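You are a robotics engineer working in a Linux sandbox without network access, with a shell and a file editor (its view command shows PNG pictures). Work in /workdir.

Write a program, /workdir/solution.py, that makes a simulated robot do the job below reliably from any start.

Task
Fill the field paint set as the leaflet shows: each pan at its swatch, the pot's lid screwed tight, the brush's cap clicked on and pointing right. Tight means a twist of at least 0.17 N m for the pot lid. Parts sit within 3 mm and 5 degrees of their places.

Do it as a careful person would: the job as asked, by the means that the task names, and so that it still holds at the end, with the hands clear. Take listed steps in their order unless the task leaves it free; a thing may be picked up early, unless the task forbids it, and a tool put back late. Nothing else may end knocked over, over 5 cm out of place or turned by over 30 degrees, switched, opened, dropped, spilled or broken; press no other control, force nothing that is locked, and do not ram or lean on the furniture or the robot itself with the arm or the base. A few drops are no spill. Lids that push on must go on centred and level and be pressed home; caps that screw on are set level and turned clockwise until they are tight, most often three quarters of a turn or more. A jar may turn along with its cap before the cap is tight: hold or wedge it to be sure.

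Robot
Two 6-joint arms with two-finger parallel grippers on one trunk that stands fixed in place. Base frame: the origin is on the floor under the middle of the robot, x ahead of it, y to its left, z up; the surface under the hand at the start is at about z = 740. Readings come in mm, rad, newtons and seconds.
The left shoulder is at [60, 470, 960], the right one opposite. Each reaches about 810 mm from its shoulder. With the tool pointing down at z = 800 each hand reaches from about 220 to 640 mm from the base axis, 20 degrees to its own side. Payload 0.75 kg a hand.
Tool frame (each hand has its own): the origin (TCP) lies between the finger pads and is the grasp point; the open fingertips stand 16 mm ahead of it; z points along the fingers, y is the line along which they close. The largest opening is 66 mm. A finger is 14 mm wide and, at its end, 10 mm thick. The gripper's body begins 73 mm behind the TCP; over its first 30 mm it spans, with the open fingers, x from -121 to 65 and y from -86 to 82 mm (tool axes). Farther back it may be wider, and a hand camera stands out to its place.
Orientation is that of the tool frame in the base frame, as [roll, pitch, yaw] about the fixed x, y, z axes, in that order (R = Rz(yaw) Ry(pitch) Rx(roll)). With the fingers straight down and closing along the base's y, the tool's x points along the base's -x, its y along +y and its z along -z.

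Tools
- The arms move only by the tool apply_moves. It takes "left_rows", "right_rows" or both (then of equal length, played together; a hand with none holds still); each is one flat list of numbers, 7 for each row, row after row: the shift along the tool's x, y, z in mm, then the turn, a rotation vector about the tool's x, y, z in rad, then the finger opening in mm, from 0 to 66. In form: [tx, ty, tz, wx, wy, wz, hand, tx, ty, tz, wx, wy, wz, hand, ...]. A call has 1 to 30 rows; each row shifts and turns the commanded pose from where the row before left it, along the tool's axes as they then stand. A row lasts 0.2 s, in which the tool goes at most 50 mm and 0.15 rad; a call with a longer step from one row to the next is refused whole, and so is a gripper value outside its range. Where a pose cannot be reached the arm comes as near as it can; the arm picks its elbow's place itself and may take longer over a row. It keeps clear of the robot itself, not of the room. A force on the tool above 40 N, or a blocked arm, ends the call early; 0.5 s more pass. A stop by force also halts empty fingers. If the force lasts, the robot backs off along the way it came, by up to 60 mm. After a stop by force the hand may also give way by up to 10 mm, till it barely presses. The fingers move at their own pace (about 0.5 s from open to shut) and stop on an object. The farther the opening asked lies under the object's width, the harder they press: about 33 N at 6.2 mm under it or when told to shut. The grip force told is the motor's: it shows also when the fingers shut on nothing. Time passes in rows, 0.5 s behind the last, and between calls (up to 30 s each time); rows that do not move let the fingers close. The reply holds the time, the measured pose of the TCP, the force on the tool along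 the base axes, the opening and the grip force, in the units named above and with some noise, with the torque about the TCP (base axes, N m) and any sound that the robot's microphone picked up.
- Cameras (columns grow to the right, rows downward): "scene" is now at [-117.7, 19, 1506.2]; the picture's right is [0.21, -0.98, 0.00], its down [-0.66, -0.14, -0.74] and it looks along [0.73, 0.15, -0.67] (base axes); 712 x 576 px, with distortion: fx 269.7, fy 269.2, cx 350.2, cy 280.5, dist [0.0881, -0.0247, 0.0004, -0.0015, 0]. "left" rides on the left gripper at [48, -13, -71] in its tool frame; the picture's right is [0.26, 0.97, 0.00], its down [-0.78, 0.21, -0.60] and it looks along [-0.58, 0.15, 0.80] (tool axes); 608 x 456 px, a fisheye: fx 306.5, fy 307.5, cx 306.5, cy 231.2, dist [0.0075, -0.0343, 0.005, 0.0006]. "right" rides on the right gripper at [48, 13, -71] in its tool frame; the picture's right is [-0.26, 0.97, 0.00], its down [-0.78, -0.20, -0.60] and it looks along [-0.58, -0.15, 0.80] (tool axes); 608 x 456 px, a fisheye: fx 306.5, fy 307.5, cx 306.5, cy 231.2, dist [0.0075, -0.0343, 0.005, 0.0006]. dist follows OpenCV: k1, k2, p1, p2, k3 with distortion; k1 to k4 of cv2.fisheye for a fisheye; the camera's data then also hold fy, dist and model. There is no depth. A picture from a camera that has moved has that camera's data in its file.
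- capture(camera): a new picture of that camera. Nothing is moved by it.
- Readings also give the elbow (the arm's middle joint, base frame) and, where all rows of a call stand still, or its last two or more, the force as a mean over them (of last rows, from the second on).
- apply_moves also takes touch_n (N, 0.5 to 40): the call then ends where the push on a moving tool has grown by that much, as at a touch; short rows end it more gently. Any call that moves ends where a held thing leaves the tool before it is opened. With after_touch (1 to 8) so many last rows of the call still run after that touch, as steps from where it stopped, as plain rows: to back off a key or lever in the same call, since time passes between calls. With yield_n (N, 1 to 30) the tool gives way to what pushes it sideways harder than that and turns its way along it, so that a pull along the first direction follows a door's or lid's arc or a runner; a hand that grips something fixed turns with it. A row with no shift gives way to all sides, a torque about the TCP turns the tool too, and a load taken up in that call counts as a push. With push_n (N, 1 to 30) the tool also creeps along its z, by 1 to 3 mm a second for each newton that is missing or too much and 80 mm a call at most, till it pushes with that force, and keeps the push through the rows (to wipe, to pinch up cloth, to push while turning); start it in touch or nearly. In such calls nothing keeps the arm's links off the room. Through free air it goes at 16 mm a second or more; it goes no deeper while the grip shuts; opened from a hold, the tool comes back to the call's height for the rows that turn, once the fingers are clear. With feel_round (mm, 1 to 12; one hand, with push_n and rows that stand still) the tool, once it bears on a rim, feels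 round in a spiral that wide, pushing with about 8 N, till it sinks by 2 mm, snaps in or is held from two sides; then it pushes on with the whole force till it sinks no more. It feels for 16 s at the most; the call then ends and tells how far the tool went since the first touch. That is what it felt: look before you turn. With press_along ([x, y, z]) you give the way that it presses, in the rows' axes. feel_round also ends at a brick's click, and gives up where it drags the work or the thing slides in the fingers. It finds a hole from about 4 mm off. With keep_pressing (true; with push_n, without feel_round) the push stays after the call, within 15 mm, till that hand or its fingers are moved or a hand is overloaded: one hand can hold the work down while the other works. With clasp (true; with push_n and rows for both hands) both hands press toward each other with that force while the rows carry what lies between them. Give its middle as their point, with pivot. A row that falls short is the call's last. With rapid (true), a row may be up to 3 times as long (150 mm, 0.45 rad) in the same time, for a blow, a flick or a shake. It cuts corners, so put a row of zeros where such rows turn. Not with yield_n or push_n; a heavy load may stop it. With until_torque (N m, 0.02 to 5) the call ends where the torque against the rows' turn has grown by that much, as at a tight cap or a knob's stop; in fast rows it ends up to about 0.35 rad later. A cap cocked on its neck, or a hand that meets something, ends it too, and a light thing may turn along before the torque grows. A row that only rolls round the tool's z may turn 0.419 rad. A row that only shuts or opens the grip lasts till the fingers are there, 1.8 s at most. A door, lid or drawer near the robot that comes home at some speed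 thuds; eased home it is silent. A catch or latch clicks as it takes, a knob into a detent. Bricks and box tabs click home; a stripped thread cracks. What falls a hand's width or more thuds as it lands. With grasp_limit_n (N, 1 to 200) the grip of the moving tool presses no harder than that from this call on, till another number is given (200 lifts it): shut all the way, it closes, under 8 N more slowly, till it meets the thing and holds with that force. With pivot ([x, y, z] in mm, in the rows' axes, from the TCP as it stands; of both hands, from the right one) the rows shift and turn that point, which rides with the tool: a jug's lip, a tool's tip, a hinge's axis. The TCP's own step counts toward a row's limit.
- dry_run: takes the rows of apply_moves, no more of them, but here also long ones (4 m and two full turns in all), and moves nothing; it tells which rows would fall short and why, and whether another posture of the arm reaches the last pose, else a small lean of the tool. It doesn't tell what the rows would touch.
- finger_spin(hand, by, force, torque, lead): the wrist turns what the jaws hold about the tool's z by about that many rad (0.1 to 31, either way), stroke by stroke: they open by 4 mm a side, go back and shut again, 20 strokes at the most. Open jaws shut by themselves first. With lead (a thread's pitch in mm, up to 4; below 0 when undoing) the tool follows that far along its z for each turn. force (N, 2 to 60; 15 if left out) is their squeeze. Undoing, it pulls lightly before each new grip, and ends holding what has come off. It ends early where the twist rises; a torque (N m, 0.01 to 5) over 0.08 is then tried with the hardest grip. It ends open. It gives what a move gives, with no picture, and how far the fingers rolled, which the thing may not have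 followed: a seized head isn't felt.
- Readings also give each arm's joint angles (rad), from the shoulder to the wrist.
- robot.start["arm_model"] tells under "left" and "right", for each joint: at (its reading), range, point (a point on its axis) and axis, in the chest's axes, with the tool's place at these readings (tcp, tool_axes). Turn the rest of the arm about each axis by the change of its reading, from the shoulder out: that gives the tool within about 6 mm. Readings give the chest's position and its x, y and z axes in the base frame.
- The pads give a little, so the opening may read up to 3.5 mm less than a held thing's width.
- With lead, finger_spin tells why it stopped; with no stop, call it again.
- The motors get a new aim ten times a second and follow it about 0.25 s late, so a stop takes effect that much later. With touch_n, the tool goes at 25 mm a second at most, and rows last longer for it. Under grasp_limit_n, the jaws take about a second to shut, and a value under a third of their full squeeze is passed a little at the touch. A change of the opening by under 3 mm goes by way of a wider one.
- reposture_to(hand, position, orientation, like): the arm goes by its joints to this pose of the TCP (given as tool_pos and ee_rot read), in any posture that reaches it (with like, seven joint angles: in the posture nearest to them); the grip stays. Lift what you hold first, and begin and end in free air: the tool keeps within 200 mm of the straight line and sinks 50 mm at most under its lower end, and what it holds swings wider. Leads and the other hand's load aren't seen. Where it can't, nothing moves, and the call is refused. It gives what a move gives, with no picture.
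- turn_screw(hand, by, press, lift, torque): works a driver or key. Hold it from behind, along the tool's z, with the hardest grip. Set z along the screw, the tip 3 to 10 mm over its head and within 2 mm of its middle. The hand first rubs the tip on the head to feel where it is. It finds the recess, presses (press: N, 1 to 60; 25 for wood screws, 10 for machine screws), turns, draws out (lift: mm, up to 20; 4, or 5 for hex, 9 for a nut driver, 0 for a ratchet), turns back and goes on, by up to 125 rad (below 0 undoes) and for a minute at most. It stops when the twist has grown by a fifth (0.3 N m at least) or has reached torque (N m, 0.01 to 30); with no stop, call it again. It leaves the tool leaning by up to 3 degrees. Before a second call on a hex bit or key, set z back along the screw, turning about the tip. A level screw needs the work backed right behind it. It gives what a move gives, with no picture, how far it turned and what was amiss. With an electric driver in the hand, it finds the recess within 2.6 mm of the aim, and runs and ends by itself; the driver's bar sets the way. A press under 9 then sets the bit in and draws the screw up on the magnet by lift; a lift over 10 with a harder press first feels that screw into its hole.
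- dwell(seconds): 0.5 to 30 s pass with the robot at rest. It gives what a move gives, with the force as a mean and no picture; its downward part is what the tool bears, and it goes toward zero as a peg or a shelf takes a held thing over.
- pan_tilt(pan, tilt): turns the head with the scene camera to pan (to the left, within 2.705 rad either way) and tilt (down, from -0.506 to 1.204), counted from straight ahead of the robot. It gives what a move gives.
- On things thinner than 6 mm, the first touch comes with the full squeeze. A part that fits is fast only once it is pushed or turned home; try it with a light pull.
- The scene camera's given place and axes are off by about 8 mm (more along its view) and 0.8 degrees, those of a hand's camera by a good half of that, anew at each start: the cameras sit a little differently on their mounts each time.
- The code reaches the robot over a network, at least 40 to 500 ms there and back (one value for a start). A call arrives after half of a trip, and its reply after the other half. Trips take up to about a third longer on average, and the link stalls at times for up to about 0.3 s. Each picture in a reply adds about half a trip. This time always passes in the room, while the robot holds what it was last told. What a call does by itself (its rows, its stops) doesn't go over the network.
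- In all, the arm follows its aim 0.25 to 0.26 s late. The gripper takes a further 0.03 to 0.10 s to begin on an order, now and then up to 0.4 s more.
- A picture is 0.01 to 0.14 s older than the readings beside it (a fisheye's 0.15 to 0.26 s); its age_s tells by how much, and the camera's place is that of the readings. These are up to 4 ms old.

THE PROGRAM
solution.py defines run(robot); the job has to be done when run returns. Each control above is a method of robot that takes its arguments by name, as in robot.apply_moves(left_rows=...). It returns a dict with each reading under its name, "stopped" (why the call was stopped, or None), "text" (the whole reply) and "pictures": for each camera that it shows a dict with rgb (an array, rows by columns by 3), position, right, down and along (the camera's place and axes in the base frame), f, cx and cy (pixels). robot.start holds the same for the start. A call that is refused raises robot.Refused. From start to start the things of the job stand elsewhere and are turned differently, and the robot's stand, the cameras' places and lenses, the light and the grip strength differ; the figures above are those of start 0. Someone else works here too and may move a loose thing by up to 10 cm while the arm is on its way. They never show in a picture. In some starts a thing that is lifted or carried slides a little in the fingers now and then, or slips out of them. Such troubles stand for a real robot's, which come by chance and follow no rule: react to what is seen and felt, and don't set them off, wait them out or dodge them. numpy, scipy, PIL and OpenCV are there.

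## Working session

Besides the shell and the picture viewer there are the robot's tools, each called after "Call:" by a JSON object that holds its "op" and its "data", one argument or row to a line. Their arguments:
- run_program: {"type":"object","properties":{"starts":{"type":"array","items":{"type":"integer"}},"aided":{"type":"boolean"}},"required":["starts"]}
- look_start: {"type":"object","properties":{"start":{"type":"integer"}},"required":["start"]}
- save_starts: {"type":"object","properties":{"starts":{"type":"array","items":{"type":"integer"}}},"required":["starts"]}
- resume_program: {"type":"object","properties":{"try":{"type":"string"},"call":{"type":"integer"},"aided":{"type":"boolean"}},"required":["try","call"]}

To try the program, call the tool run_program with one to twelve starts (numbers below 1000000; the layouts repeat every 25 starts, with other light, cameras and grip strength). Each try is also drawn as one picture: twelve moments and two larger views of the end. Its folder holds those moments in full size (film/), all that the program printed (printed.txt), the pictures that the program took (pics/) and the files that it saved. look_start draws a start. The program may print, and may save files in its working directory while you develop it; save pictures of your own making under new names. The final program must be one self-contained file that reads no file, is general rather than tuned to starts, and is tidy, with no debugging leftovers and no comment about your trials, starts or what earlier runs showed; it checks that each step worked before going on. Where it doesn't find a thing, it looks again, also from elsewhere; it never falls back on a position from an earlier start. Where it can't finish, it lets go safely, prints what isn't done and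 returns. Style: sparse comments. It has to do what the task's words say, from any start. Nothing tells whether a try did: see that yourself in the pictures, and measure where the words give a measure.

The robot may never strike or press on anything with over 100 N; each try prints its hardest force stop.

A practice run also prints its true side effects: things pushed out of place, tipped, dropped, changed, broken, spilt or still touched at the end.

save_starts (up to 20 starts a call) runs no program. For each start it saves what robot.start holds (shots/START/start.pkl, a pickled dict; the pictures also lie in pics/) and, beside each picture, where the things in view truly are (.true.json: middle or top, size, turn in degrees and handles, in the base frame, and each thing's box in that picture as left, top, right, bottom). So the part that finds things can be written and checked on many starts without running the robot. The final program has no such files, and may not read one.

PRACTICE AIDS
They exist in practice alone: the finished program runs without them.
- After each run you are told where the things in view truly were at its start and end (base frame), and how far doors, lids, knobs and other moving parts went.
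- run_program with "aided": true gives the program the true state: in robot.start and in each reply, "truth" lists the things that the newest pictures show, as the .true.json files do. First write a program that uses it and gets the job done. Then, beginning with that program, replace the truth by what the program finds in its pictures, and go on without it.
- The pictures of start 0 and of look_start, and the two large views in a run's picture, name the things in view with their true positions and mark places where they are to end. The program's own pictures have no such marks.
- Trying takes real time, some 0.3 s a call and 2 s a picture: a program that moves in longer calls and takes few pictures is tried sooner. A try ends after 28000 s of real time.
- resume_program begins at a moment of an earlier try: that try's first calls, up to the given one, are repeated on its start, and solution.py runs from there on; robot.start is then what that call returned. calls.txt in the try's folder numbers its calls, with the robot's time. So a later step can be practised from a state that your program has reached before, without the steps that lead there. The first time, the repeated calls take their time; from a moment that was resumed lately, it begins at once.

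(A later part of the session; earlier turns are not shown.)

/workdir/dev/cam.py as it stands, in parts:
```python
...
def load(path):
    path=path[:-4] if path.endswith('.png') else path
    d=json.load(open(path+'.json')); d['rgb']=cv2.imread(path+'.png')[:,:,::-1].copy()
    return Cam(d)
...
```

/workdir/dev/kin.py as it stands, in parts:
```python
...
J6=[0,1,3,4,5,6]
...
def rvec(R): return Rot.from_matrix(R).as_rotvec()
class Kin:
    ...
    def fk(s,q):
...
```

```bash
cd /workdir; cat > dev/fric2.py <<'E'
import sys,pickle; sys.path.insert(0,'/workdir/dev')
from kin import *
np.set_printoptions(precision=1,suppress=True,linewidth=170)
am,log=pickle.load(open(f'runs/{sys.argv[1]}/log.pkl','rb'))
def qfine(K,r,h):
    qr=np.array(r[h+'_joint angles'])[J6];p1,R1,J=K.fk(qr)
    e=np.r_[r[h+'_tool_pos']-p1,rvec(Rot.from_euler('xyz',r[h+'_ee_rot']).as_matrix()@R1.T)]
    W=1/np.array([.12,.12,.12,.001,.001,.001]);A=np.vstack([J*W[:,None],np.eye(6)/0.0005])
    return qr+np.linalg.lstsq(A,np.r_[e*W,np.zeros(6)],rcond=None)[0],J
if __name__=='__main__':
  for h in('left','right'):
    K=Kin(am[h]);G={}
    for i,(tag,q0,seq,r) in enumerate(log):
        if tag=='C':
            if h=='left': print(q0,r[h+'_tool_pos'],r[h+'_mean force'],r['right_tool_pos'][2],r['right_mean force'][2])
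            continue
        q,J=qfine(K,r,h);e=(q-q0[h])*1000-seq[h+'e'];G.setdefault((i//36,tag),[]).append(np.r_[e,J[:3]@e/1000])
    for k,v in G.items():
        v=np.array(v)
        if k[1]!='B': print(h,k,'same cmd sd',v[1:5].std(0),end=' ');v=v[5:]
        else: print(h,k,end=' ')
        print('mean',v.mean(0),'sd',v.std(0))
E
python3 dev/fric2.py 009_start1
```

```text
790 [426.7, 439.8, 786.5] [1.3, -0.28, 0.37] 784.7 0.3
780 [428.7, 439.9, 780.5] [0.46, -0.1, 1.53] 778.6 1.52
775 [428.7, 439.7, 775.0] [0.06, -0.21, 1.69] 774.0 1.97
770 [428.7, 439.8, 769.7] [0.36, 0.0, 1.84] 769.5 1.45
765 [428.5, 439.8, 764.3] [-0.42, 0.13, 1.67] 764.9 1.66
760 [428.7, 439.6, 758.8] [-0.38, -0.02, 1.5] 759.0 1.31
755 [428.9, 439.7, 756.0] [-2.18, 0.8, 7.69] 756.0 7.36
750 [429.4, 439.7, 755.5] [-7.1, 1.37, 20.14] 755.6 21.01
745 [429.8, 439.6, 755.0] [-11.77, 2.92, 32.58] 755.1 30.88
740 [429.3, 439.8, 755.9] [-16.01, 2.46, 35.0] 755.5 34.98
left (0, 'A0') same cmd sd [1.4 2.3 5.4 3.3 4.4 1.4 0.6 0.7 0.7] mean [  2.1  24.8   2.8  -0.8   3.1   4.3  -5.1   1.5 -14. ] sd [1.6 0.8 3.8 2.9 3.8 3.3 0.7 0.8 0.8]
left (0, 'A1') same cmd sd [1.6 1.6 3.3 2.  2.2 2.  0.4 0.7 0.4] mean [  0.5  18.7   1.9  -3.8   4.    0.6  -3.5   2.2 -10.6] sd [0.4 4.6 9.1 1.9 5.7 1.7 1.1 0.7 0.3]
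left (0, 'B') mean [ -1.   20.2   5.6  -1.5   3.3   0.1  -4.4   3.1 -12.3] sd [1.2 1.8 4.9 1.3 3.5 1.7 0.9 0.8 1.3]
left (1, 'A0') same cmd sd [1.7 2.2 3.2 3.2 5.7 2.8 0.6 0.3 0.5] mean [ 0.3 18.   4.   4.8  0.2 -0.3 -3.9  1.3 -9.1] sd [1.5 2.  3.6 1.3 5.3 2.  0.7 0.7 0.6]
left (1, 'A1') same cmd sd [0.9 1.5 3.1 1.9 4.3 3.4 0.3 0.3 0.3] mean [-3.  14.9  2.9 -0.4 -0.1 -5.6 -1.9  2.8 -7.5] sd [1.4 1.2 1.3 1.  1.3 1.7 0.5 0.7 0.5]
left (1, 'B') mean [-0.1 18.   0.3  1.5  6.2 -2.1 -3.4  1.8 -8.2] sd [1.6 1.4 4.2 1.7 2.2 2.  1.1 0.8 1.1]
right (0, 'A0') same cmd sd [1.4 1.2 3.4 1.  3.4 2.9 0.7 0.6 0.7] mean [  0.6  22.2   4.5   2.7   1.6   0.8  -4.8  -1.6 -13. ] sd [1.4 1.1 3.3 1.3 4.3 3.  0.7 0.8 0.7]
right (0, 'A1') same cmd sd [1.5 1.5 1.7 0.2 1.9 1.9 0.6 0.7 0.6] mean [ -0.4  17.8   4.5  -6.4   2.9  -0.7  -3.5  -3.3 -10.9] sd [1.4 2.  4.1 0.7 2.9 2.5 0.7 0.7 0.5]
right (0, 'B') mean [  0.1  18.2   2.9  -1.6   3.7  -1.3  -3.7  -2.1 -10.5] sd [1.7 2.4 4.  1.7 2.8 2.  1.  0.7 1.8]
right (1, 'A0') same cmd sd [1.3 3.4 4.5 2.4 3.2 1.7 0.8 0.3 0.5] mean [ 0.3 17.4  2.6  1.6  2.3 -0.6 -3.4 -1.7 -8.5] sd [1.7 2.1 3.5 2.8 2.7 2.8 0.4 0.8 0.5]
right (1, 'A1') same cmd sd [1.1 3.7 3.6 1.8 2.  3.  0.4 0.4 1. ] mean [-0.9 15.5  5.9 -4.8 -1.4 -3.3 -2.8 -3.1 -8.5] sd [0.9 1.6 3.1 2.4 3.6 3.2 0.3 0.6 0.5]
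right (1, 'B') mean [ -1.1  18.1   7.3   1.2  -1.2  -3.5  -4.1  -2.8 -10. ] sd [1.3 2.4 1.6 1.6 1.9 1.8 0.7 0.6 1.1]
```

```bash
cd /workdir; ls; ls dev runs; cat dev/cam.py dev/kin.py dev/mot.py
```

```text
dev
pics
runs
shots
solution.py
start0
dev:
__pycache__
basefit.pkl
basefit.py
calib0.py
cam.py
fing0.py
fing1.py
fric.pkl
fric.py
fric2.py
img
kin.py
mot.py
plot.py
rect0.py
sheet.py
truth.py

runs:
002_start1
004_start0
005_start0
006_start1
006_start2
007_start1
008_start1
009_start1
import json,cv2,numpy as np
class Cam:
    def __init__(s,d):
        s.p=np.array(d['position'],float)
        R=np.array([d['right'],d['down'],d['along']],float).T
        u,_,vt=np.linalg.svd(R); s.R=u@vt
        s.K=np.array([[d['f'],0,d['cx']],[0,d['fy'],d['cy']],[0,0,1.]])
        s.D=np.array(d['dist'],float); s.fish=d['model']=='fisheye'
        s.rgb=d.get('rgb')
    def proj(s,P):
        P=np.asarray(P,float); q=(P-s.p)@s.R
        if s.fish:
            r=np.hypot(q[...,0],q[...,1])+1e-9; t=np.arctan2(r,q[...,2]); t2=t*t
            k=t*(1+t2*(s.D[0]+t2*(s.D[1]+t2*(s.D[2]+t2*s.D[3]))))/r
            x,y=q[...,0]*k,q[...,1]*k
        else:
            x,y=q[...,0]/q[...,2],q[...,1]/q[...,2]; r2=x*x+y*y
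            k1,k2,p1,p2,k3=s.D; k=1+r2*(k1+r2*(k2+r2*k3))
            x,y=x*k+2*p1*x*y+p2*(r2+2*x*x),y*k+p1*(r2+2*y*y)+2*p2*x*y
        return np.stack([x*s.K[0,0]+s.K[0,2],y*s.K[1,1]+s.K[1,2]],-1)
    def ray(s,uv):
        uv=np.asarray(uv,float); sh=uv.shape[:-1]
        if s.fish:
            x=(uv[...,0]-s.K[0,2])/s.K[0,0]; y=(uv[...,1]-s.K[1,2])/s.K[1,1]
            rd=np.hypot(x,y)+1e-12; t=rd.copy()
            for _ in range(12):
                t2=t*t; t=rd/(1+t2*(s.D[0]+t2*(s.D[1]+t2*(s.D[2]+t2*s.D[3]))))
            q=np.stack([x/rd*np.sin(t),y/rd*np.sin(t),np.cos(t)],-1)
        else:
            n=cv2.undistortPoints(uv.reshape(-1,1,2),s.K,s.D).reshape(*sh,2)
            q=np.concatenate([n,np.ones(sh+(1,))],-1); q/=np.linalg.norm(q,axis=-1,keepdims=True)
        return q@s.R.T
    def onz(s,uv,z):
        d=s.ray(uv); return s.p+d*((z-s.p[2])/d[...,2])[...,None]
def load(path):
    path=path[:-4] if path.endswith('.png') else path
    d=json.load(open(path+'.json')); d['rgb']=cv2.imread(path+'.png')[:,:,::-1].copy()
    return Cam(d)
def tri(cs,uvs):
    A=np.zeros((3,3));b=np.zeros(3)
    for c,uv in zip(cs,uvs):
        d=c.ray(np.array(uv,float));M=np.eye(3)-np.outer(d,d);A+=M;b+=M@c.p
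    return np.linalg.solve(A,b)
import numpy as np
from scipy.spatial.transform import Rotation as Rot
J6=[0,1,3,4,5,6]
def rotm(v): return Rot.from_rotvec(v).as_matrix()
def rvec(R): return Rot.from_matrix(R).as_rotvec()
class Kin:
    def __init__(s,m,chest=(0,0,960.)):
        s.at=np.array(m['at'])[J6]; s.range=np.array(m['range'])[J6]
        s.pt=np.array(m['point'])[J6]+chest
        a=np.array(m['axis'])[J6]; s.ax=a/np.linalg.norm(a,axis=1)[:,None]
        s.tcp=np.array(m['tcp'])+chest
        u,_,vt=np.linalg.svd(np.array(m['tool_axes']).T); s.R0=u@vt
    def fk(s,q):
        R=np.eye(3);t=np.zeros(3);A=[];P=[]
        for i in range(6):
            A.append(R@s.ax[i]);P.append(R@s.pt[i]+t)
            Ri=rotm(s.ax[i]*(q[i]-s.at[i]))
            t=t+R@(s.pt[i]-Ri@s.pt[i]);R=R@Ri
        p=R@s.tcp+t;A=np.array(A);P=np.array(P)
        J=np.vstack([np.cross(A,p-P).T,A.T])
        return p,R@s.R0,J
    def ik(s,p,R,q):
        q=np.array(q,float);W=np.array([1,1,1,200,200,200.])
        for _ in range(60):
            p1,R1,J=s.fk(q);e=np.r_[p-p1,rvec(R@R1.T)]*W
            if np.abs(e).max()<0.005:break
            Jw=J*W[:,None];dq=np.linalg.solve(Jw.T@Jw+np.eye(6)*4,Jw.T@e)
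            q+=dq*min(1,0.4/np.abs(dq).max())
        return q,np.abs(e).max()
import time
import numpy as np
from scipy.spatial.transform import Rotation as Rot
np.set_printoptions(precision=2, suppress=True, linewidth=150)
DOWN = np.diag([-1.0, 1.0, -1.0])
def ori(pitch=0,yaw=0,roll=0):
    return Rot.from_euler('xyz',[roll,-pitch,yaw],degrees=True).as_matrix()@DOWN
class M:
    def __init__(s,robot):
        s.robot=robot; r=s.r=robot.start
        s.cmd={h:[np.array(r[h+'_tool_pos']),Rot.from_euler('xyz',r[h+'_ee_rot']).as_matrix()] for h in('left','right')}
        s.w={h:66 for h in s.cmd}
    def go(s,h,p,R=None,w=None,hold=2,step=40,tag='',**kw):
        p=np.array(p,float); p0,R0=s.cmd[h]
        if R is None: R=R0
        if w is None: w=s.w[h]
        s.w[h]=w
        rv=Rot.from_matrix(R0.T@R).as_rotvec()
        n=int(max(1,np.ceil(np.linalg.norm(p-p0)/step),np.ceil(np.linalg.norm(rv)/0.14)))
        rows=[];Rk=R0
        for k in range(n):
            rows+=list(Rk.T@(p-p0)/n)+list(rv/n)+[w]
            Rk=Rk@Rot.from_rotvec(rv/n).as_matrix()
        rows+=[0,0,0,0,0,0,w]*hold
        t=time.time()
        r=s.r=s.robot.apply_moves(**{h+'_rows':[float(v) for v in rows]},**kw)
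        s.cmd[h]=[p,R]
        Rm=Rot.from_euler('xyz',r[h+'_ee_rot']).as_matrix()
        print(tag,h,'dt %.2f'%(time.time()-t),'pos',np.array(r[h+'_tool_pos']),'err',np.array(r[h+'_tool_pos'])-p,np.degrees(Rot.from_matrix(Rm@R.T).as_rotvec()),'F',r.get(h+'_mean force',r[h+'_ft_force']),'w',r[h+'_gripper_width'],r['stopped'])
        return r
```

```bash
cd /workdir; cat dev/basefit.py dev/calib0.py dev/truth.py dev/sheet.py
```

```text
import sys,pickle; sys.path.insert(0,'/workdir/dev')
from cam import *
from kin import *
from scipy.optimize import least_squares
from scipy.ndimage import map_coordinates
np.set_printoptions(precision=2,suppress=True,linewidth=170)
HUE=dict(yellow=55,orange=31,red=2,pink=328,purple=268,blue=225,teal=177,green=108)
def blobs(c):
    hsv=cv2.cvtColor(c.rgb.astype(np.float32)/255,cv2.COLOR_RGB2HSV);out=[]
    for i,(n,h) in enumerate(HUE.items()):
        d=np.abs((hsv[...,0]-h+180)%360-180)
        m=(d<(11 if i<3 else 18))&(hsv[...,1]>(0.6 if i in(0,1,2) else 0.35))&(hsv[...,2]>(0.6 if i<4 else 0.3))
        k,lab,st,cen=cv2.connectedComponentsWithStats(m.astype(np.uint8))
        for j in range(1,k):
            if st[j,4]>=20: out.append((i,cen[j],st[j,4]))
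    return out
def find(c):
    B=blobs(c);I=np.array([b[0] for b in B]);UV=np.array([b[1] for b in B])
    ok=c.ray(UV)[:,2]<-0.2;I,UV=I[ok],UV[ok];X=c.onz(UV,769)[:,:2];best=None
    for a in range(len(I)):
        for b in range(len(I)):
            if I[b]<=I[a]+1: continue
            st=(X[b]-X[a])/(I[b]-I[a])
            if not 18<np.linalg.norm(st)<29: continue
            d=np.linalg.norm(X-(X[a]+np.outer(I-I[a],st)),axis=1);sc=np.maximum(0,5-d).sum()
            if best is None or sc>best[0]: best=(sc,d<4,X[a]+(4-I[a])*st,st)
    if best is None: return None
    sc,m,mid,st=best;yaw=np.arctan2(st[1],st[0]);R=rotm([0,0,yaw]);t=np.r_[mid,769]-R@[0,69,0]
    return R,t,I[m],UV[m]
def seg(a,b,n,kind,trim=1.5):
    a,b=np.array(a,float),np.array(b,float);L=np.linalg.norm(b-a);s=np.linspace(trim/L,1-trim/L,n)[:,None]
    return np.c_[a+s*(b-a),np.tile((b-a)/L,(n,1)),np.full(n,kind)]
def rect(cx,cy,w,h,nw,nh,kind,z=0):
    C=[(cx-w/2,cy-h/2,z),(cx+w/2,cy-h/2,z),(cx+w/2,cy+h/2,z),(cx-w/2,cy+h/2,z)]
    return np.vstack([seg(C[i],C[(i+1)%4],(nw,nh)[i%2],kind) for i in range(4)])
def circ(cx,cy,r,n,kind,z=0):
    a=np.arange(n)*2*np.pi/n
    return np.c_[cx+r*np.cos(a),cy+r*np.sin(a),a*0+z,-np.sin(a),np.cos(a),a*0,a*0+kind]
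P0=dict(su=0,sv=68,sw=212,sh=24,pitch=23,lv=34,lw=20,lh=31,lu=0,pu=-58,pv=-28,pw=86.2,ph=49.2,eu=17,ev=-28,ew=25.2,eh=37.2,cu=76,cv=-28,cr=21.6,g0=-18,gv=-71,gw=13.2,wu=0,wv=68)
def model(p):
    E=[rect(p['su'],p['sv'],p['sw'],p['sh'],50,6,0),rect(0,0,226,170,40,30,1)]
    E+=[rect(p['lu']+(i-4)*p['pitch'],p['lv'],p['lw'],p['lh'],5,7,2) for i in range(9)]
    E+=[rect(p['pu'],p['pv'],p['pw'],p['ph'],20,12,2),rect(p['eu'],p['ev'],p['ew'],p['eh'],8,10,2),circ(p['cu'],p['cv'],p['cr'],36,2)]
    a,b=p['gv']-p['gw']/2,p['gv']+p['gw']/2
    E+=[seg((p['g0'],a,0),(113,a,0),26,2),seg((113,b,0),(p['g0'],b,0),26,2),seg((p['g0'],b,0),(p['g0'],a,0),5,2)]
    return np.vstack(E)
def measure(c,E,R,t,rng):
    g=c.gray;P=E[:,:3]@R.T+t;T=E[:,3:6]@R.T;N=np.cross(T,R[:,2])
    uv=c.proj(P);d=c.proj(P+T*0.5)-uv;d/=np.linalg.norm(d,axis=1)[:,None]
    n=np.c_[-d[:,1],d[:,0]];n*=np.sign(((c.proj(P+N*0.5)-uv)*n).sum(1))[:,None]
    s=np.arange(-rng-1,rng+1.01,0.5)
    pr=np.mean([map_coordinates(g,[uv[:,1,None]+n[:,1,None]*s+d[:,1,None]*k,uv[:,0,None]+n[:,0,None]*s+d[:,0,None]*k],order=1,mode='nearest') for k in(-2,-1,0,1,2)],0)
    gr=(pr[:,3:]-pr[:,:-3])*np.where(E[:,6]==0,-1,1)[:,None];sm=(s[3:]+s[:-3])/2
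    k=np.clip(gr.argmax(1),1,len(sm)-2);i=np.arange(len(k));a,b,cc=gr[i,k-1],gr[i,k],gr[i,k+1]
    off=sm[k]+0.5*np.clip(0.5*(a-cc)/np.minimum(a-2*b+cc,-1e-9),-1,1)
    vis=(uv[:,0]>4)&(uv[:,0]<603)&(uv[:,1]>4)&(uv[:,1]<451)
    vis&=map_coordinates(c.free,[uv[:,1],uv[:,0]],order=0)>0
    vis&=(E[:,6]!=1)|(((c.p-P)*N).sum(1)<0)
    ok=vis&(gr.argmax(1)==k)&(b>np.where(E[:,6]==2,5,12))
    return uv+n*off[:,None],n,ok,b
def prep(c):
    c.gray=c.rgb.astype(np.float32).mean(2);f=c.rgb.astype(np.float32)
    dark=((f.max(2)-f.min(2))<0.16*f.max(2)+3)&(f.max(2)<130)
    dark=cv2.morphologyEx(dark.astype(np.uint8),cv2.MORPH_OPEN,np.ones((5,5)))
    c.free=1-cv2.dilate(dark,np.ones((11,11)))
def fit(c,p):
    f=find(c)
    if f is None or len(f[2])<3: return None
    R,t,I,UV=f;S=np.c_[(I-4)*23.,I*0+69,I*0]
    def pose(x): return rotm(x[3:6])@R,t+x[:3]
    x=least_squares(lambda x:np.r_[(c.proj(S@pose(x)[0].T+pose(x)[1])-UV).ravel(),x[:3]/20,x[3:]/0.06],np.zeros(6),loss='soft_l1').x
    R,t=pose(x);E=model(p)
    for rng,mx in((7,0),(9,1),(5,1),(3,2),(2,2),(2,2)):
        q,n,ok,b=measure(c,E,R,t,rng);ok&=E[:,6]<=mx
        x=least_squares(lambda x:np.r_[((c.proj(E[ok,:3]@pose(x)[0].T+pose(x)[1])-q[ok])*n[ok]).sum(1),x[:3]/20,x[3:]/0.06],np.zeros(6),loss='cauchy',f_scale=0.3+rng/10,x_scale=[1,1,1,.01,.01,.01]).x
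        R,t=pose(x)
    q,n,ok,b=measure(c,E,R,t,2);res=((c.proj(E[:,:3]@R.T+t)-q)*n).sum(1)
    return R,t,q,n,ok,res
if __name__=='__main__':
    am,log=pickle.load(open('/workdir/runs/007_start1/log.pkl','rb'))
    ks=list(range(16))+list(range(27,43));cs={k:Cam(log[k][2]) for k in ks};p=dict(P0)
    for c in cs.values(): prep(c)
    for it in (1,):
        F={k:fit(cs[k],p) for k in ks};F={k:f for k,f in F.items() if f}
        for k,f in F.items():
            if it: print(k,f[4].sum(),'med res %.2f'%np.median(np.abs(f[5][f[4]])),f[1],np.degrees(rvec(f[0]@rotm([0,0,np.pi/2]))))
        F={k:f for k,f in F.items() if np.median(np.abs(f[5][f[4]]))<0.4 and f[4].sum()>200}
        names=[n for n in p if n not in('wu','wv')]
        def res(x):
            E=model(dict(zip(names,x[:len(names)])));o=[];b=x[len(names):len(names)+2]
            for i,(k,(R,t,q,n,ok,_)) in enumerate(F.items()):
                y=x[len(names)+2+6*i:][:6]
                o.append(((cs[k].proj(E[ok,:3]@(rotm(y[3:]/100)@R).T+t+y[:3])-q[ok])*n[ok]).sum(1)+np.where(E[ok,6]==0,b[0],-b[1]))
            return np.concatenate(o)
        r=least_squares(res,np.r_[[p[n] for n in names],0,0,np.zeros(6*len(F))],loss='cauchy',f_scale=0.4,max_nfev=12)
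        p.update(zip(names,r.x));print(len(F),{n:round(float(v),2) for n,v in p.items()},r.x[len(names):len(names)+2])
    pickle.dump((p,F),open('dev/basefit.pkl','wb'))
import sys; sys.path.insert(0,'/workdir/dev')
from basefit import *
am,log=pickle.load(open('/workdir/runs/007_start1/log.pkl','rb'))
p,F=pickle.load(open('dev/basefit.pkl','rb'))
p.update(sv=68.2,sw=212,sh=24,pitch=23,lv=34,lw=19.8,lh=30.8,lu=0,su=0)
E=model(p);RB=rotm([0,0,-np.pi/2]);TB=np.array([390,-10,769.])
def refine(c,R,t):
    def pose(x): return rotm(x[3:6])@R,t+x[:3]
    for rng,mx in((7,1),(5,2),(3,2),(2,2),(2,2)):
        q,n,ok,b=measure(c,E,R,t,rng);ok&=E[:,6]<=mx
        x=least_squares(lambda x:np.r_[((c.proj(E[ok,:3]@pose(x)[0].T+pose(x)[1])-q[ok])*n[ok]).sum(1)+np.where(E[ok,6]==0,x[6],0),x[:3]/20,x[3:6]/0.06,x[6]],np.zeros(7),loss='cauchy',f_scale=0.3+rng/10,x_scale=[1,1,1,.01,.01,.01,1]).x
        R,t=pose(x)
    return R,t,ok.sum()
def grav(K,q):
    # gravity moment arms of a mass at the wrist and of one at the tool, per joint
    p,R,J=K.fk(q);out=[]
    for back in(200,100):
        pt=-R[:,2]*back;out.append(J[2]+np.cross(J[3:].T,pt)[:,2])
    return out
def predict(K,k,h,x,mode):
    r=log[k][1];c=Cam(log[k][2]);q=np.array(r[h+'_joint angles'])[J6]
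    g=grav(K,q)[1]/400
    dq=x[:6].copy()
    if mode>=1: dq+=x[12:18]*g
    if mode>=2: dq+=x[18:24]*np.tanh(g*40)
    if mode>=3: dq+=x[24:30]*np.sign(q-np.array(log[k-1][1][h+'_joint angles'])[J6])
    p0,R0,_=K.fk(q);p1,R1,_=K.fk(q+dq)
    Rc=R1@R0.T@c.R@rotm(x[6:9]);pc=p1+R1@R0.T@(c.p-p0)+R1@x[9:12]
    return Rc,pc,p1,R1
if __name__=='__main__':
  for h,ks in(('left',[1,2,4,5,6,7,8,12,13,14]),('right',[27,28,29,31,32,33,34,35,36,38,39,40,41])):
    K=Kin(am[h]);obs={k:F[k][:2] for k in ks}
    def res(x,mode):
        o=[]
        for k,(R,t) in obs.items():
            c=Cam(log[k][2]);Rc=RB@R.T@c.R;pc=TB+RB@R.T@(c.p-t)
            Rp,pp,p1,_=predict(K,k,h,x,mode)
            tcp=pc+Rc@Rp.T@(p1-pp)
            o.append(np.r_[tcp-p1,np.degrees(rvec(Rc@Rp.T))*3])
        return np.r_[np.ravel(o),x[:6]/0.08,x[6:9]/0.015,x[9:12]/5,x[12:]/0.05]
    for it in range(2):
        x=least_squares(res,np.zeros(30),args=(1,),loss='soft_l1').x
        for k in (range(16) if h=='left' else range(27,43)):
            c=Cam(log[k][2]);prep(c);Rp,pp,_,_=predict(K,k,h,x,1)
            R,t,n=refine(c,c.R@Rp.T@RB,c.p+c.R@Rp.T@(TB-pp))
            if n>250: obs[k]=(R,t)
    for mode in range(4):
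        x=least_squares(res,np.zeros(30),args=(mode,),loss='soft_l1').x;r=res(x,mode)[:6*len(obs)].reshape(-1,6)/[1,1,1,3,3,3]
        print(h,mode,len(obs),'rms',np.sqrt((r**2).mean(0)),'dq',np.degrees(x[:6]),'mount',np.degrees(x[6:9]),x[9:12],'\n     ',np.degrees(x[12:12+6*mode]))
        if mode==1: 
            for k,rr in zip(obs,r): print('    ',k,rr)
import json,glob,pickle
def truth(s):
    th={}
    for f in glob.glob(f'/workdir/shots/{s}/pics/*.true.json'):
        for t in json.load(open(f))['things']:
            th[t['name']]=t
    return th
if __name__=='__main__':
  for s in range(25):
    th=truth(s)
    f=lambda n:(lambda t:f"{t['centre'][0]:.0f},{t['centre'][1]:.0f} y{t['yaw']:.0f}"+(f" T{t['tilt']}" if t['tilt'] not in(0,90) else ''))(th[n]) if n in th else '?'
    print(s,len(th),'|'.join(n.split()[-1]+' '+f(n) for n in ['paint set base','mixing plate','grey eraser','water pot','pot lid','pocket brush','brush cap']))
    odd=[(n,t['centre'],t['tilt']) for n,t in th.items() if 'pan' in n and (t['tilt']!=0 or t['centre'][2]!=757)]
    if odd: print('    ',odd)
    P=[t['centre'] for n,t in th.items() if 'pan' in n]
    import numpy as np
    P=np.array(P); D=np.linalg.norm(P[:,None]-P[None],axis=2)+np.eye(len(P))*999
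    print('      pans x',P[:,0].min(),P[:,0].max(),'y',P[:,1].min(),P[:,1].max(),'mind',D.min().round())
import sys,cv2,numpy as np
# sheet.py out cols scale rot files...
out,cols,scale,rot=sys.argv[1],int(sys.argv[2]),float(sys.argv[3]),int(sys.argv[4])
ims=[]
for f in sys.argv[5:]:
    im=cv2.imread(f)
    if rot: im=im[::-1,::-1].copy()
    im=cv2.resize(im,None,fx=scale,fy=scale,interpolation=cv2.INTER_CUBIC if scale>1 else cv2.INTER_AREA)
    cv2.putText(im,f.split('/')[-1][:-4],(5,16),0,0.55,(0,0,255),2)
    ims.append(im)
H=max(i.shape[0] for i in ims);W=max(i.shape[1] for i in ims)
rows=(len(ims)+cols-1)//cols
S=np.zeros((rows*H,cols*W,3),np.uint8)
for k,i in enumerate(ims): S[k//cols*H:k//cols*H+i.shape[0],k%cols*W:k%cols*W+i.shape[1]]=i
cv2.imwrite(out,S)
```

View /workdir/start0/pics/000_scene.png

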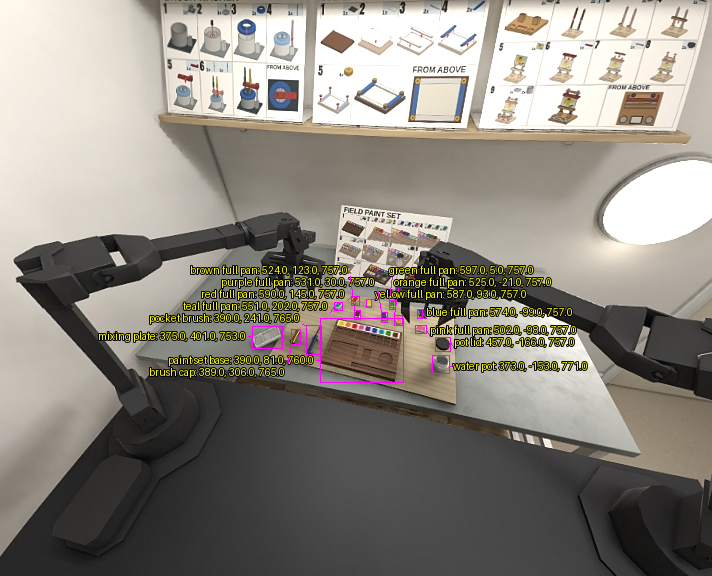

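```bash
cd /workdir; ls dev/img; ls runs/007_start1 runs/007_start1/pics | head -80; python3 dev/truth.py; cat dev/fing1.py
```

```text
a.png
b.png
sc0.png
sc1.png
sc4.png
sc8.png
runs/007_start1:
calls.txt
film
film.png
log.pkl
pics
printed.txt
solution.py

runs/007_start1/pics:
000_left.json
000_left.png
000_right.json
000_right.png
000_scene.json
000_scene.png
003_left.json
003_left.png
006_left.json
006_left.png
008_left.json
008_left.png
010_left.json
010_left.png
013_left.json
013_left.png
015_left.json
015_left.png
017_left.json
017_left.png
020_left.json
020_left.png
022_left.json
022_left.png
024_left.json
024_left.png
027_left.json
027_left.png
029_left.json
029_left.png
032_left.json
032_left.png
034_left.json
034_left.png
036_left.json
036_left.png
039_left.json
039_left.png
041_left.json
041_left.png
044_left.json
044_left.png
046_left.json
046_left.png
049_left.json
049_left.png
051_left.json
051_left.png
055_left.json
055_left.png
057_left.json
057_left.png
060_left.json
060_left.png
062_left.json
062_left.png
064_left.json
064_left.png
067_left.json
067_left.png
071_right.json
071_right.png
073_right.json
073_right.png
075_right.json
075_right.png
078_right.json
078_right.png
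080_right.json
080_right.png
0 16 base 390,81 y-94|plate 375,401 y130 T7|eraser 576,-49 y-95|pot 373,-153 y171|lid 457,-166 y62|brush 390,241 y-94|cap 389,306 y-94
      pans x 502.0 597.0 y -99.0 202.0 mind 51.0
1 16 base 390,-10 y-90|plate 547,215 y85|eraser 540,-267 y165|pot 319,-225 y109|lid 414,-255 y-45|brush 378,149 y-90|cap 372,214 y-90
      pans x 446.0 587.0 y -158.0 94.0 mind 52.0
2 16 base 391,-69 y-92|plate 508,234 y131 T9|eraser 539,-351 y147|pot 290,-306 y116|lid 435,-241 y49|brush 384,91 y-92|cap 381,156 y-92
      pans x 518.0 610.0 y -224.0 56.0 mind 45.0
3 16 base 384,-23 y-92|plate 484,262 y34 T12|eraser 538,-306 y-22|pot 317,-202 y-8|lid 385,-192 y-2|brush 379,137 y-92|cap 375,202 y-92
      pans x 495.0 579.0 y -160.0 115.0 mind 52.0
4 16 base 349,-88 y94|plate 417,259 y145 T10|eraser 575,45 y-163|pot 350,-279 y-38|lid 451,-240 y-88|brush 362,117 y-88|cap 354,182 y-88
      pans x 459.0 575.0 y -213.0 98.0 mind 51.0
5 16 base 389,57 y-91|plate 471,331 y117|eraser 394,-232 y-146 T23|pot 337,-185 y163|lid 439,-131 y-105|brush 380,216 y-91|cap 375,281 y-91
      pans x 510.0 604.0 y -98.0 166.0 mind 46.0
6 16 base 376,-7 y-89|plate 383,315 y-58 T7|eraser 320,-279 y78|pot 344,-208 y-89|lid 429,-234 y0|brush 361,152 y-89|cap 354,217 y-89
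      pans x 504.0 598.0 y -188.0 131.0 mind 52.0
7 16 base 371,-6 y-89|plate 538,240 y12|eraser 557,-256 y171|pot 310,-183 y129|lid 437,-253 y-133|brush 356,153 y-89|cap 349,217 y-89
      pans x 487.0 582.0 y -153.0 94.0 mind 47.0
8 16 base 340,-60 y-90|plate 434,242 y-170 T12|eraser 369,-349 y45 T23|pot 282,-253 y-8|lid 441,-278 y2|brush 328,99 y-90|cap 322,164 y-90
      pans x 456.0 564.0 y -219.0 51.0 mind 47.0
9 16 base 340,-71 y-89|plate 559,171 y-38|eraser 479,-311 y14|pot 345,-275 y45|lid 409,-270 y-89|brush 325,88 y-89|cap 318,153 y-89
      pans x 468.0 536.0 y -216.0 35.0 mind 39.0
10 16 base 388,-30 y-88|plate 401,262 y36 T12|eraser 533,-220 y-22|pot 375,-265 y104|lid 448,-186 y-164|brush 372,129 y-88|cap 364,194 y-88
      pans x 504.0 603.0 y -161.0 78.0 mind 51.0
11 16 base 390,-10 y-90|plate 335,303 y129 T8|eraser 302,-229 y-84|pot 371,-194 y-93|lid 434,-257 y-158|brush 378,149 y-90|cap 372,214 y-90
      pans x 506.0 585.0 y -165.0 116.0 mind 52.0
12 16 base 340,-60 y-90|plate 557,131 y-83|eraser 464,-181 y148|pot 241,-249 y14|lid 443,-302 y-49|brush 328,99 y-90|cap 322,164 y-90
      pans x 470.0 535.0 y -195.0 44.0 mind 52.0
13 16 base 340,-60 y-90|plate 411,168 y-45|eraser 521,-361 y172|pot 347,-272 y81|lid 455,-286 y-106|brush 328,99 y-90|cap 322,164 y-90
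      pans x 470.0 545.0 y -213.0 44.0 mind 52.0
14 16 base 381,-5 y-92|plate 505,265 y163|eraser 523,-225 y-77|pot 311,-223 y-2|lid 406,-248 y13|brush 375,155 y-92|cap 372,220 y-92
      pans x 494.0 577.0 y -167.0 123.0 mind 42.0
15 16 base 391,-34 y-94|plate 562,228 y90|eraser 438,-334 y100 T29|pot 394,-191 y-168|lid 473,-200 y82|brush 390,126 y-94|cap 389,191 y-94
      pans x 513.0 605.0 y -186.0 61.0 mind 52.0
16 16 base 390,-10 y-90|plate 452,261 y110|eraser 282,-223 y107 T25|pot 347,-252 y85|lid 461,-259 y118|brush 378,149 y-90|cap 372,214 y-90
      pans x 506.0 593.0 y -194.0 78.0 mind 39.0
17 16 base 387,-15 y-89|plate 584,262 y66|eraser 377,-216 y-161|pot 305,-197 y-159|lid 442,-261 y-159|brush 372,144 y-89|cap 365,209 y-89
      pans x 515.0 608.0 y -162.0 93.0 mind 52.0
18 16 base 391,-15 y-93|plate 560,282 y-54 T9|eraser 600,-227 y174|pot 363,-236 y64|lid 464,-232 y0|brush 386,145 y-93|cap 384,210 y-93
      pans x 514.0 604.0 y -185.0 107.0 mind 56.0
19 16 base 340,-60 y-90|plate 519,231 y-138 T11|eraser 589,-270 y-161|pot 310,-211 y177|lid 443,-280 y111|brush 328,99 y-90|cap 322,164 y-90
      pans x 461.0 535.0 y -167.0 60.0 mind 43.0
20 16 base 342,22 y-89|plate 417,289 y143|eraser 419,-265 y-26 T25|pot 323,-146 y14|lid 413,-141 y-83|brush 328,181 y-89|cap 321,246 y-89
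      pans x 454.0 538.0 y -120.0 127.0 mind 52.0
21 16 base 374,-57 y-91|plate 329,261 y-126 T7|eraser 602,-165 y165|pot 353,-275 y-170|lid 442,-302 y72|brush 364,102 y-91|cap 359,167 y-91
      pans x 480.0 570.0 y -236.0 76.0 mind 52.0
22 16 base 385,-24 y-90|plate 495,248 y-141|eraser 611,-301 y-43|pot 302,-225 y-71|lid 450,-224 y-90|brush 373,136 y-90|cap 367,201 y-90
      pans x 504.0 609.0 y -201.0 80.0 mind 45.0
23 16 base 384,-31 y-88|plate 525,158 y-179|eraser 541,-315 y48 T23|pot 294,-272 y29|lid 440,-274 y67|brush 366,127 y-88|cap 357,192 y-88
      pans x 475.0 609.0 y -175.0 78.0 mind 47.0
24 16 base 390,40 y-90|plate 530,223 y116|eraser 607,-160 y-14|pot 354,-186 y-156|lid 481,-192 y-176|brush 378,199 y-90|cap 372,264 y-90
      pans x 510.0 585.0 y -123.0 144.0 mind 49.0
import sys; sys.path.insert(0,'/workdir/dev')
from fing0 import *
from scipy.ndimage import map_coordinates
from basefit import seg
import copy
def fmodel(g,w):
    a,s,t,m,gap,zt,s2,m2=g;E=[]
    for sg in(1,-1):
        y=w/2+gap;f=np.array([1,sg,1.])
        for A,B,n in(((a,y,zt),(-a,y,zt),6),((-a,y,zt),(-a-s*40,y+m2*40,zt-40),14),((a+s2*30,y+t+m*30,zt-30),(a,y+t,zt),14)):
            e=seg(np.array(A)*f,np.array(B)*f,n,sg,1.2);E.append(e)
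    return np.vstack(E)
def moved(c,x):
    d=copy.copy(c);d.p=c.p+x[:3];d.R=rotm(x[3:6]/100)@c.R;return d
def meas(c,E,rng):
    uv=c.proj(E[:,:3]);d=c.proj(E[:,:3]+E[:,3:6]*0.5)-uv;d/=np.linalg.norm(d,axis=1)[:,None]
    n=np.c_[-d[:,1],d[:,0]]*E[:,6:7];s=np.arange(-rng-1,rng+1.01,0.5)
    pr=np.mean([map_coordinates(c.gray,[uv[:,1,None]+n[:,1,None]*s+d[:,1,None]*k,uv[:,0,None]+n[:,0,None]*s+d[:,0,None]*k],order=1,mode='nearest') for k in(-1,0,1)],0)
    gr=pr[:,3:]-pr[:,:-3];sm=(s[3:]+s[:-3])/2;gs=gr*(pr[:,:-3]<150)
    k=np.clip(gs.argmax(1),1,len(sm)-2);i=np.arange(len(k));a,b,cc=gr[i,k-1],gr[i,k],gr[i,k+1]
    off=sm[k]+0.5*np.clip(0.5*(a-cc)/np.minimum(a-2*b+cc,-1e-9),-1,1)
    return uv+n*off[:,None],n,(b>15)&(gs.argmax(1)==k)
G=[[toolcam(k) for k in range(21,24)],[toolcam(k) for k in range(47,50)]]
for s in range(25):
    if s==1: continue
    d=pickle.load(open(f'shots/{s}/start.pkl','rb'))
    for h in('left','right'):
        c=Cam(d['pictures'][h]);R=Rot.from_euler('xyz',d[h+'_ee_rot']).as_matrix()
        c.p=R.T@(c.p-d[h+'_tool_pos']);c.R=R.T@c.R;G.append([(c,66)])
print('nominal',np.mean([g[0][0].p*[1,np.sign(g[0][0].p[1]),1] for g in G],0),np.std([g[0][0].p*[1,np.sign(g[0][0].p[1]),1] for g in G],0))
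for g in G:
    for c,w in g: c.gray=c.rgb.astype(np.float32).mean(2)
    for c,w in g[1:]: c.p,c.R=g[0][0].p,g[0][0].R
g0=np.array([4.8,0.2,1.5,0.25,0.5,16,0.28,0.05]);X=np.zeros((len(G),6))
for rng in(20,14,8,6,3,2):
    M=[[meas(moved(c,x),fmodel(g0,w),rng) for c,w in g] for g,x in zip(G,X)]
    def res1(gp,x,g,ms): return np.r_[np.concatenate([((moved(c,x).proj(fmodel(gp,w)[ok,:3])-q[ok])*n[ok]).sum(1) for (c,w),(q,n,ok) in zip(g,ms)]),x[:3]/3*0.3,x[3:]/0.5*0.3]
    def res(z): return np.concatenate([res1(z[:8],z[8+6*i:14+6*i],g,ms) for i,(g,ms) in enumerate(zip(G,M))])
    z=np.r_[g0,X.ravel()];S=np.zeros((len(res(z)),len(z)),bool);S[:,:8]=1;o=0
    for i,(g,ms) in enumerate(zip(G,M)):
        n=len(res1(g0,X[i],g,ms));S[o:o+n,8+6*i:14+6*i]=1;o+=n
    r=least_squares(res,z,jac_sparsity=S,loss='soft_l1' if rng>4 else 'cauchy',f_scale=0.4,max_nfev=15,x_scale='jac');g0=r.x[:8];X=r.x[8:].reshape(-1,6)
    print(rng,np.round(g0,3).tolist(),np.median(np.abs(r.fun)).round(2),X.mean(0),X.std(0))
print(X[:2]);print(np.abs(X).max(0));print([int(sum(m[2].sum() for m in ms)) for ms in M])

ims=[]
for i,j in((0,0),(0,2),(1,0),(1,2)):
    c,w=G[i][j];c=moved(c,X[i]);im=cv2.resize((255*(c.rgb[140:380,130:490,::-1]/255)**0.55).astype(np.uint8),None,fx=2.5,fy=2.5,interpolation=cv2.INTER_CUBIC)
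    for u in c.proj(fmodel(g0,w)[:,:3]): cv2.circle(im,tuple(((u-[130,140]+0.5)*2.5-0.5).round().astype(int).tolist()),2,(0,0,255),-1)
    ims.append(im)
cv2.imwrite('dev/img/a.png',np.vstack([np.hstack(ims[:2]),np.hstack(ims[2:])]))
```

```bash
cd /workdir; P=runs/007_start1/pics; ls $P/*.png | tr '\n' ' '; python3 dev/sheet.py dev/img/a.png 3 0.85 1 $P/003_left.png $P/015_left.png $P/029_left.png $P/044_left.png $P/046_left.png $P/049_left.png $P/051_left.png $P/062_left.png $P/067_left.png; cat shots/1/pics/000_left.true.json | head -c 1500
```

```text
runs/007_start1/pics/000_left.png runs/007_start1/pics/000_right.png runs/007_start1/pics/000_scene.png runs/007_start1/pics/003_left.png runs/007_start1/pics/006_left.png runs/007_start1/pics/008_left.png runs/007_start1/pics/010_left.png runs/007_start1/pics/013_left.png runs/007_start1/pics/015_left.png runs/007_start1/pics/017_left.png runs/007_start1/pics/020_left.png runs/007_start1/pics/022_left.png runs/007_start1/pics/024_left.png runs/007_start1/pics/027_left.png runs/007_start1/pics/029_left.png runs/007_start1/pics/032_left.png runs/007_start1/pics/034_left.png runs/007_start1/pics/036_left.png runs/007_start1/pics/039_left.png runs/007_start1/pics/041_left.png runs/007_start1/pics/044_left.png runs/007_start1/pics/046_left.png runs/007_start1/pics/049_left.png runs/007_start1/pics/051_left.png runs/007_start1/pics/055_left.png runs/007_start1/pics/057_left.png runs/007_start1/pics/060_left.png runs/007_start1/pics/062_left.png runs/007_start1/pics/064_left.png runs/007_start1/pics/067_left.png runs/007_start1/pics/071_right.png runs/007_start1/pics/073_right.png runs/007_start1/pics/075_right.png runs/007_start1/pics/078_right.png runs/007_start1/pics/080_right.png runs/007_start1/pics/082_right.png runs/007_start1/pics/085_right.png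 runs/007_start1/pics/087_right.png runs/007_start1/pics/090_right.png runs/007_start1/pics/092_right.png runs/007_start1/pics/094_right.png runs/007_start1/pics/097_right.png runs/007_start1/pics/099_right.png runs/007_start1/pics/101_right.png runs/007_start1/pics/104_right.png runs/007_start1/pics/106_right.png runs/007_start1/pics/109_right.png runs/007_start1/pics/111_right.png runs/007_start1/pics/114_right.png runs/007_start1/pics/116_right.png runs/007_start1/pics/119_right.png runs/007_start1/pics/122_right.png runs/007_start1/pics/124_right.png runs/007_start1/pics/126_right.png runs/007_start1/pics/129_right.png runs/007_start1/pics/131_right.png {"time_s": 0.0, "things": [{"name": "paint set base", "centre": [390.0, -10.0, 760.0], "size": [226.0, 170.0, 18.0], "yaw": -90.0, "tilt": 0, "foot_top_z": [751.0, 769.0], "box": [24, -18, 271, 203]}, {"name": "yellow full pan", "centre": [585.0, 16.0, 757.0], "size": [19.0, 30.0, 13.0], "yaw": -81.0, "tilt": 0, "foot_top_z": [751.0, 764.0]}, {"name": "orange full pan", "centre": [520.0, -62.0, 757.0], "size": [19.0, 30.0, 13.0], "yaw": -81.0, "tilt": 0, "foot_top_z": [751.0, 764.0]}, {"name": "red full pan", "centre": [587.0, 82.0, 757.0], "size": [19.0, 30.0, 13.0], "yaw": -74.0, "tilt": 0, "foot_top_z": [751.0, 764.0], "box": [210, 243, 228, 266]}, {"name": "pink full pan", "centre": [446.0, -156.0, 757.0], "size": [19.0, 30.0, 13.0], "yaw": 17.0, "tilt": 0, "foot_top_z": [751.0, 764.0], "box": [38, 135, 65, 161]}, {"name": "purple full pan", "centre": [520.0, -10.0, 757.0], "size": [19.0, 30.0, 13.0], "yaw": -104.0, "tilt": 0, "foot_top_z": [751.0, 764.0]}, {"name": "blue full pan", "centre": [570.0, -158.0, 757.0], "size": [19.0, 30.0, 13.0], "yaw": -40.0, "tilt": 0, "foot_top_z": [751.0, 764.0]}, {"name": "teal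 full pan", "centre": [520.0, 94.0, 757.0], "size": [19.0, 30.0, 13.0], "yaw": -81.0, "tilt": 0, "foot_top_z": [751.0, 764.0], "box": [221, 204, 239, 229]}, {"name": "green full pan", "centre": [585.0, -36.0, 757.0], "size": [19.0, 30.0, 13.0], "yaw": -86.0, "tilt": 0, "foot_top_z": [751.0, 764.0]}, {"name": "brown full pan", "centre": [520.0, 42.0, 757.0], "size"
```

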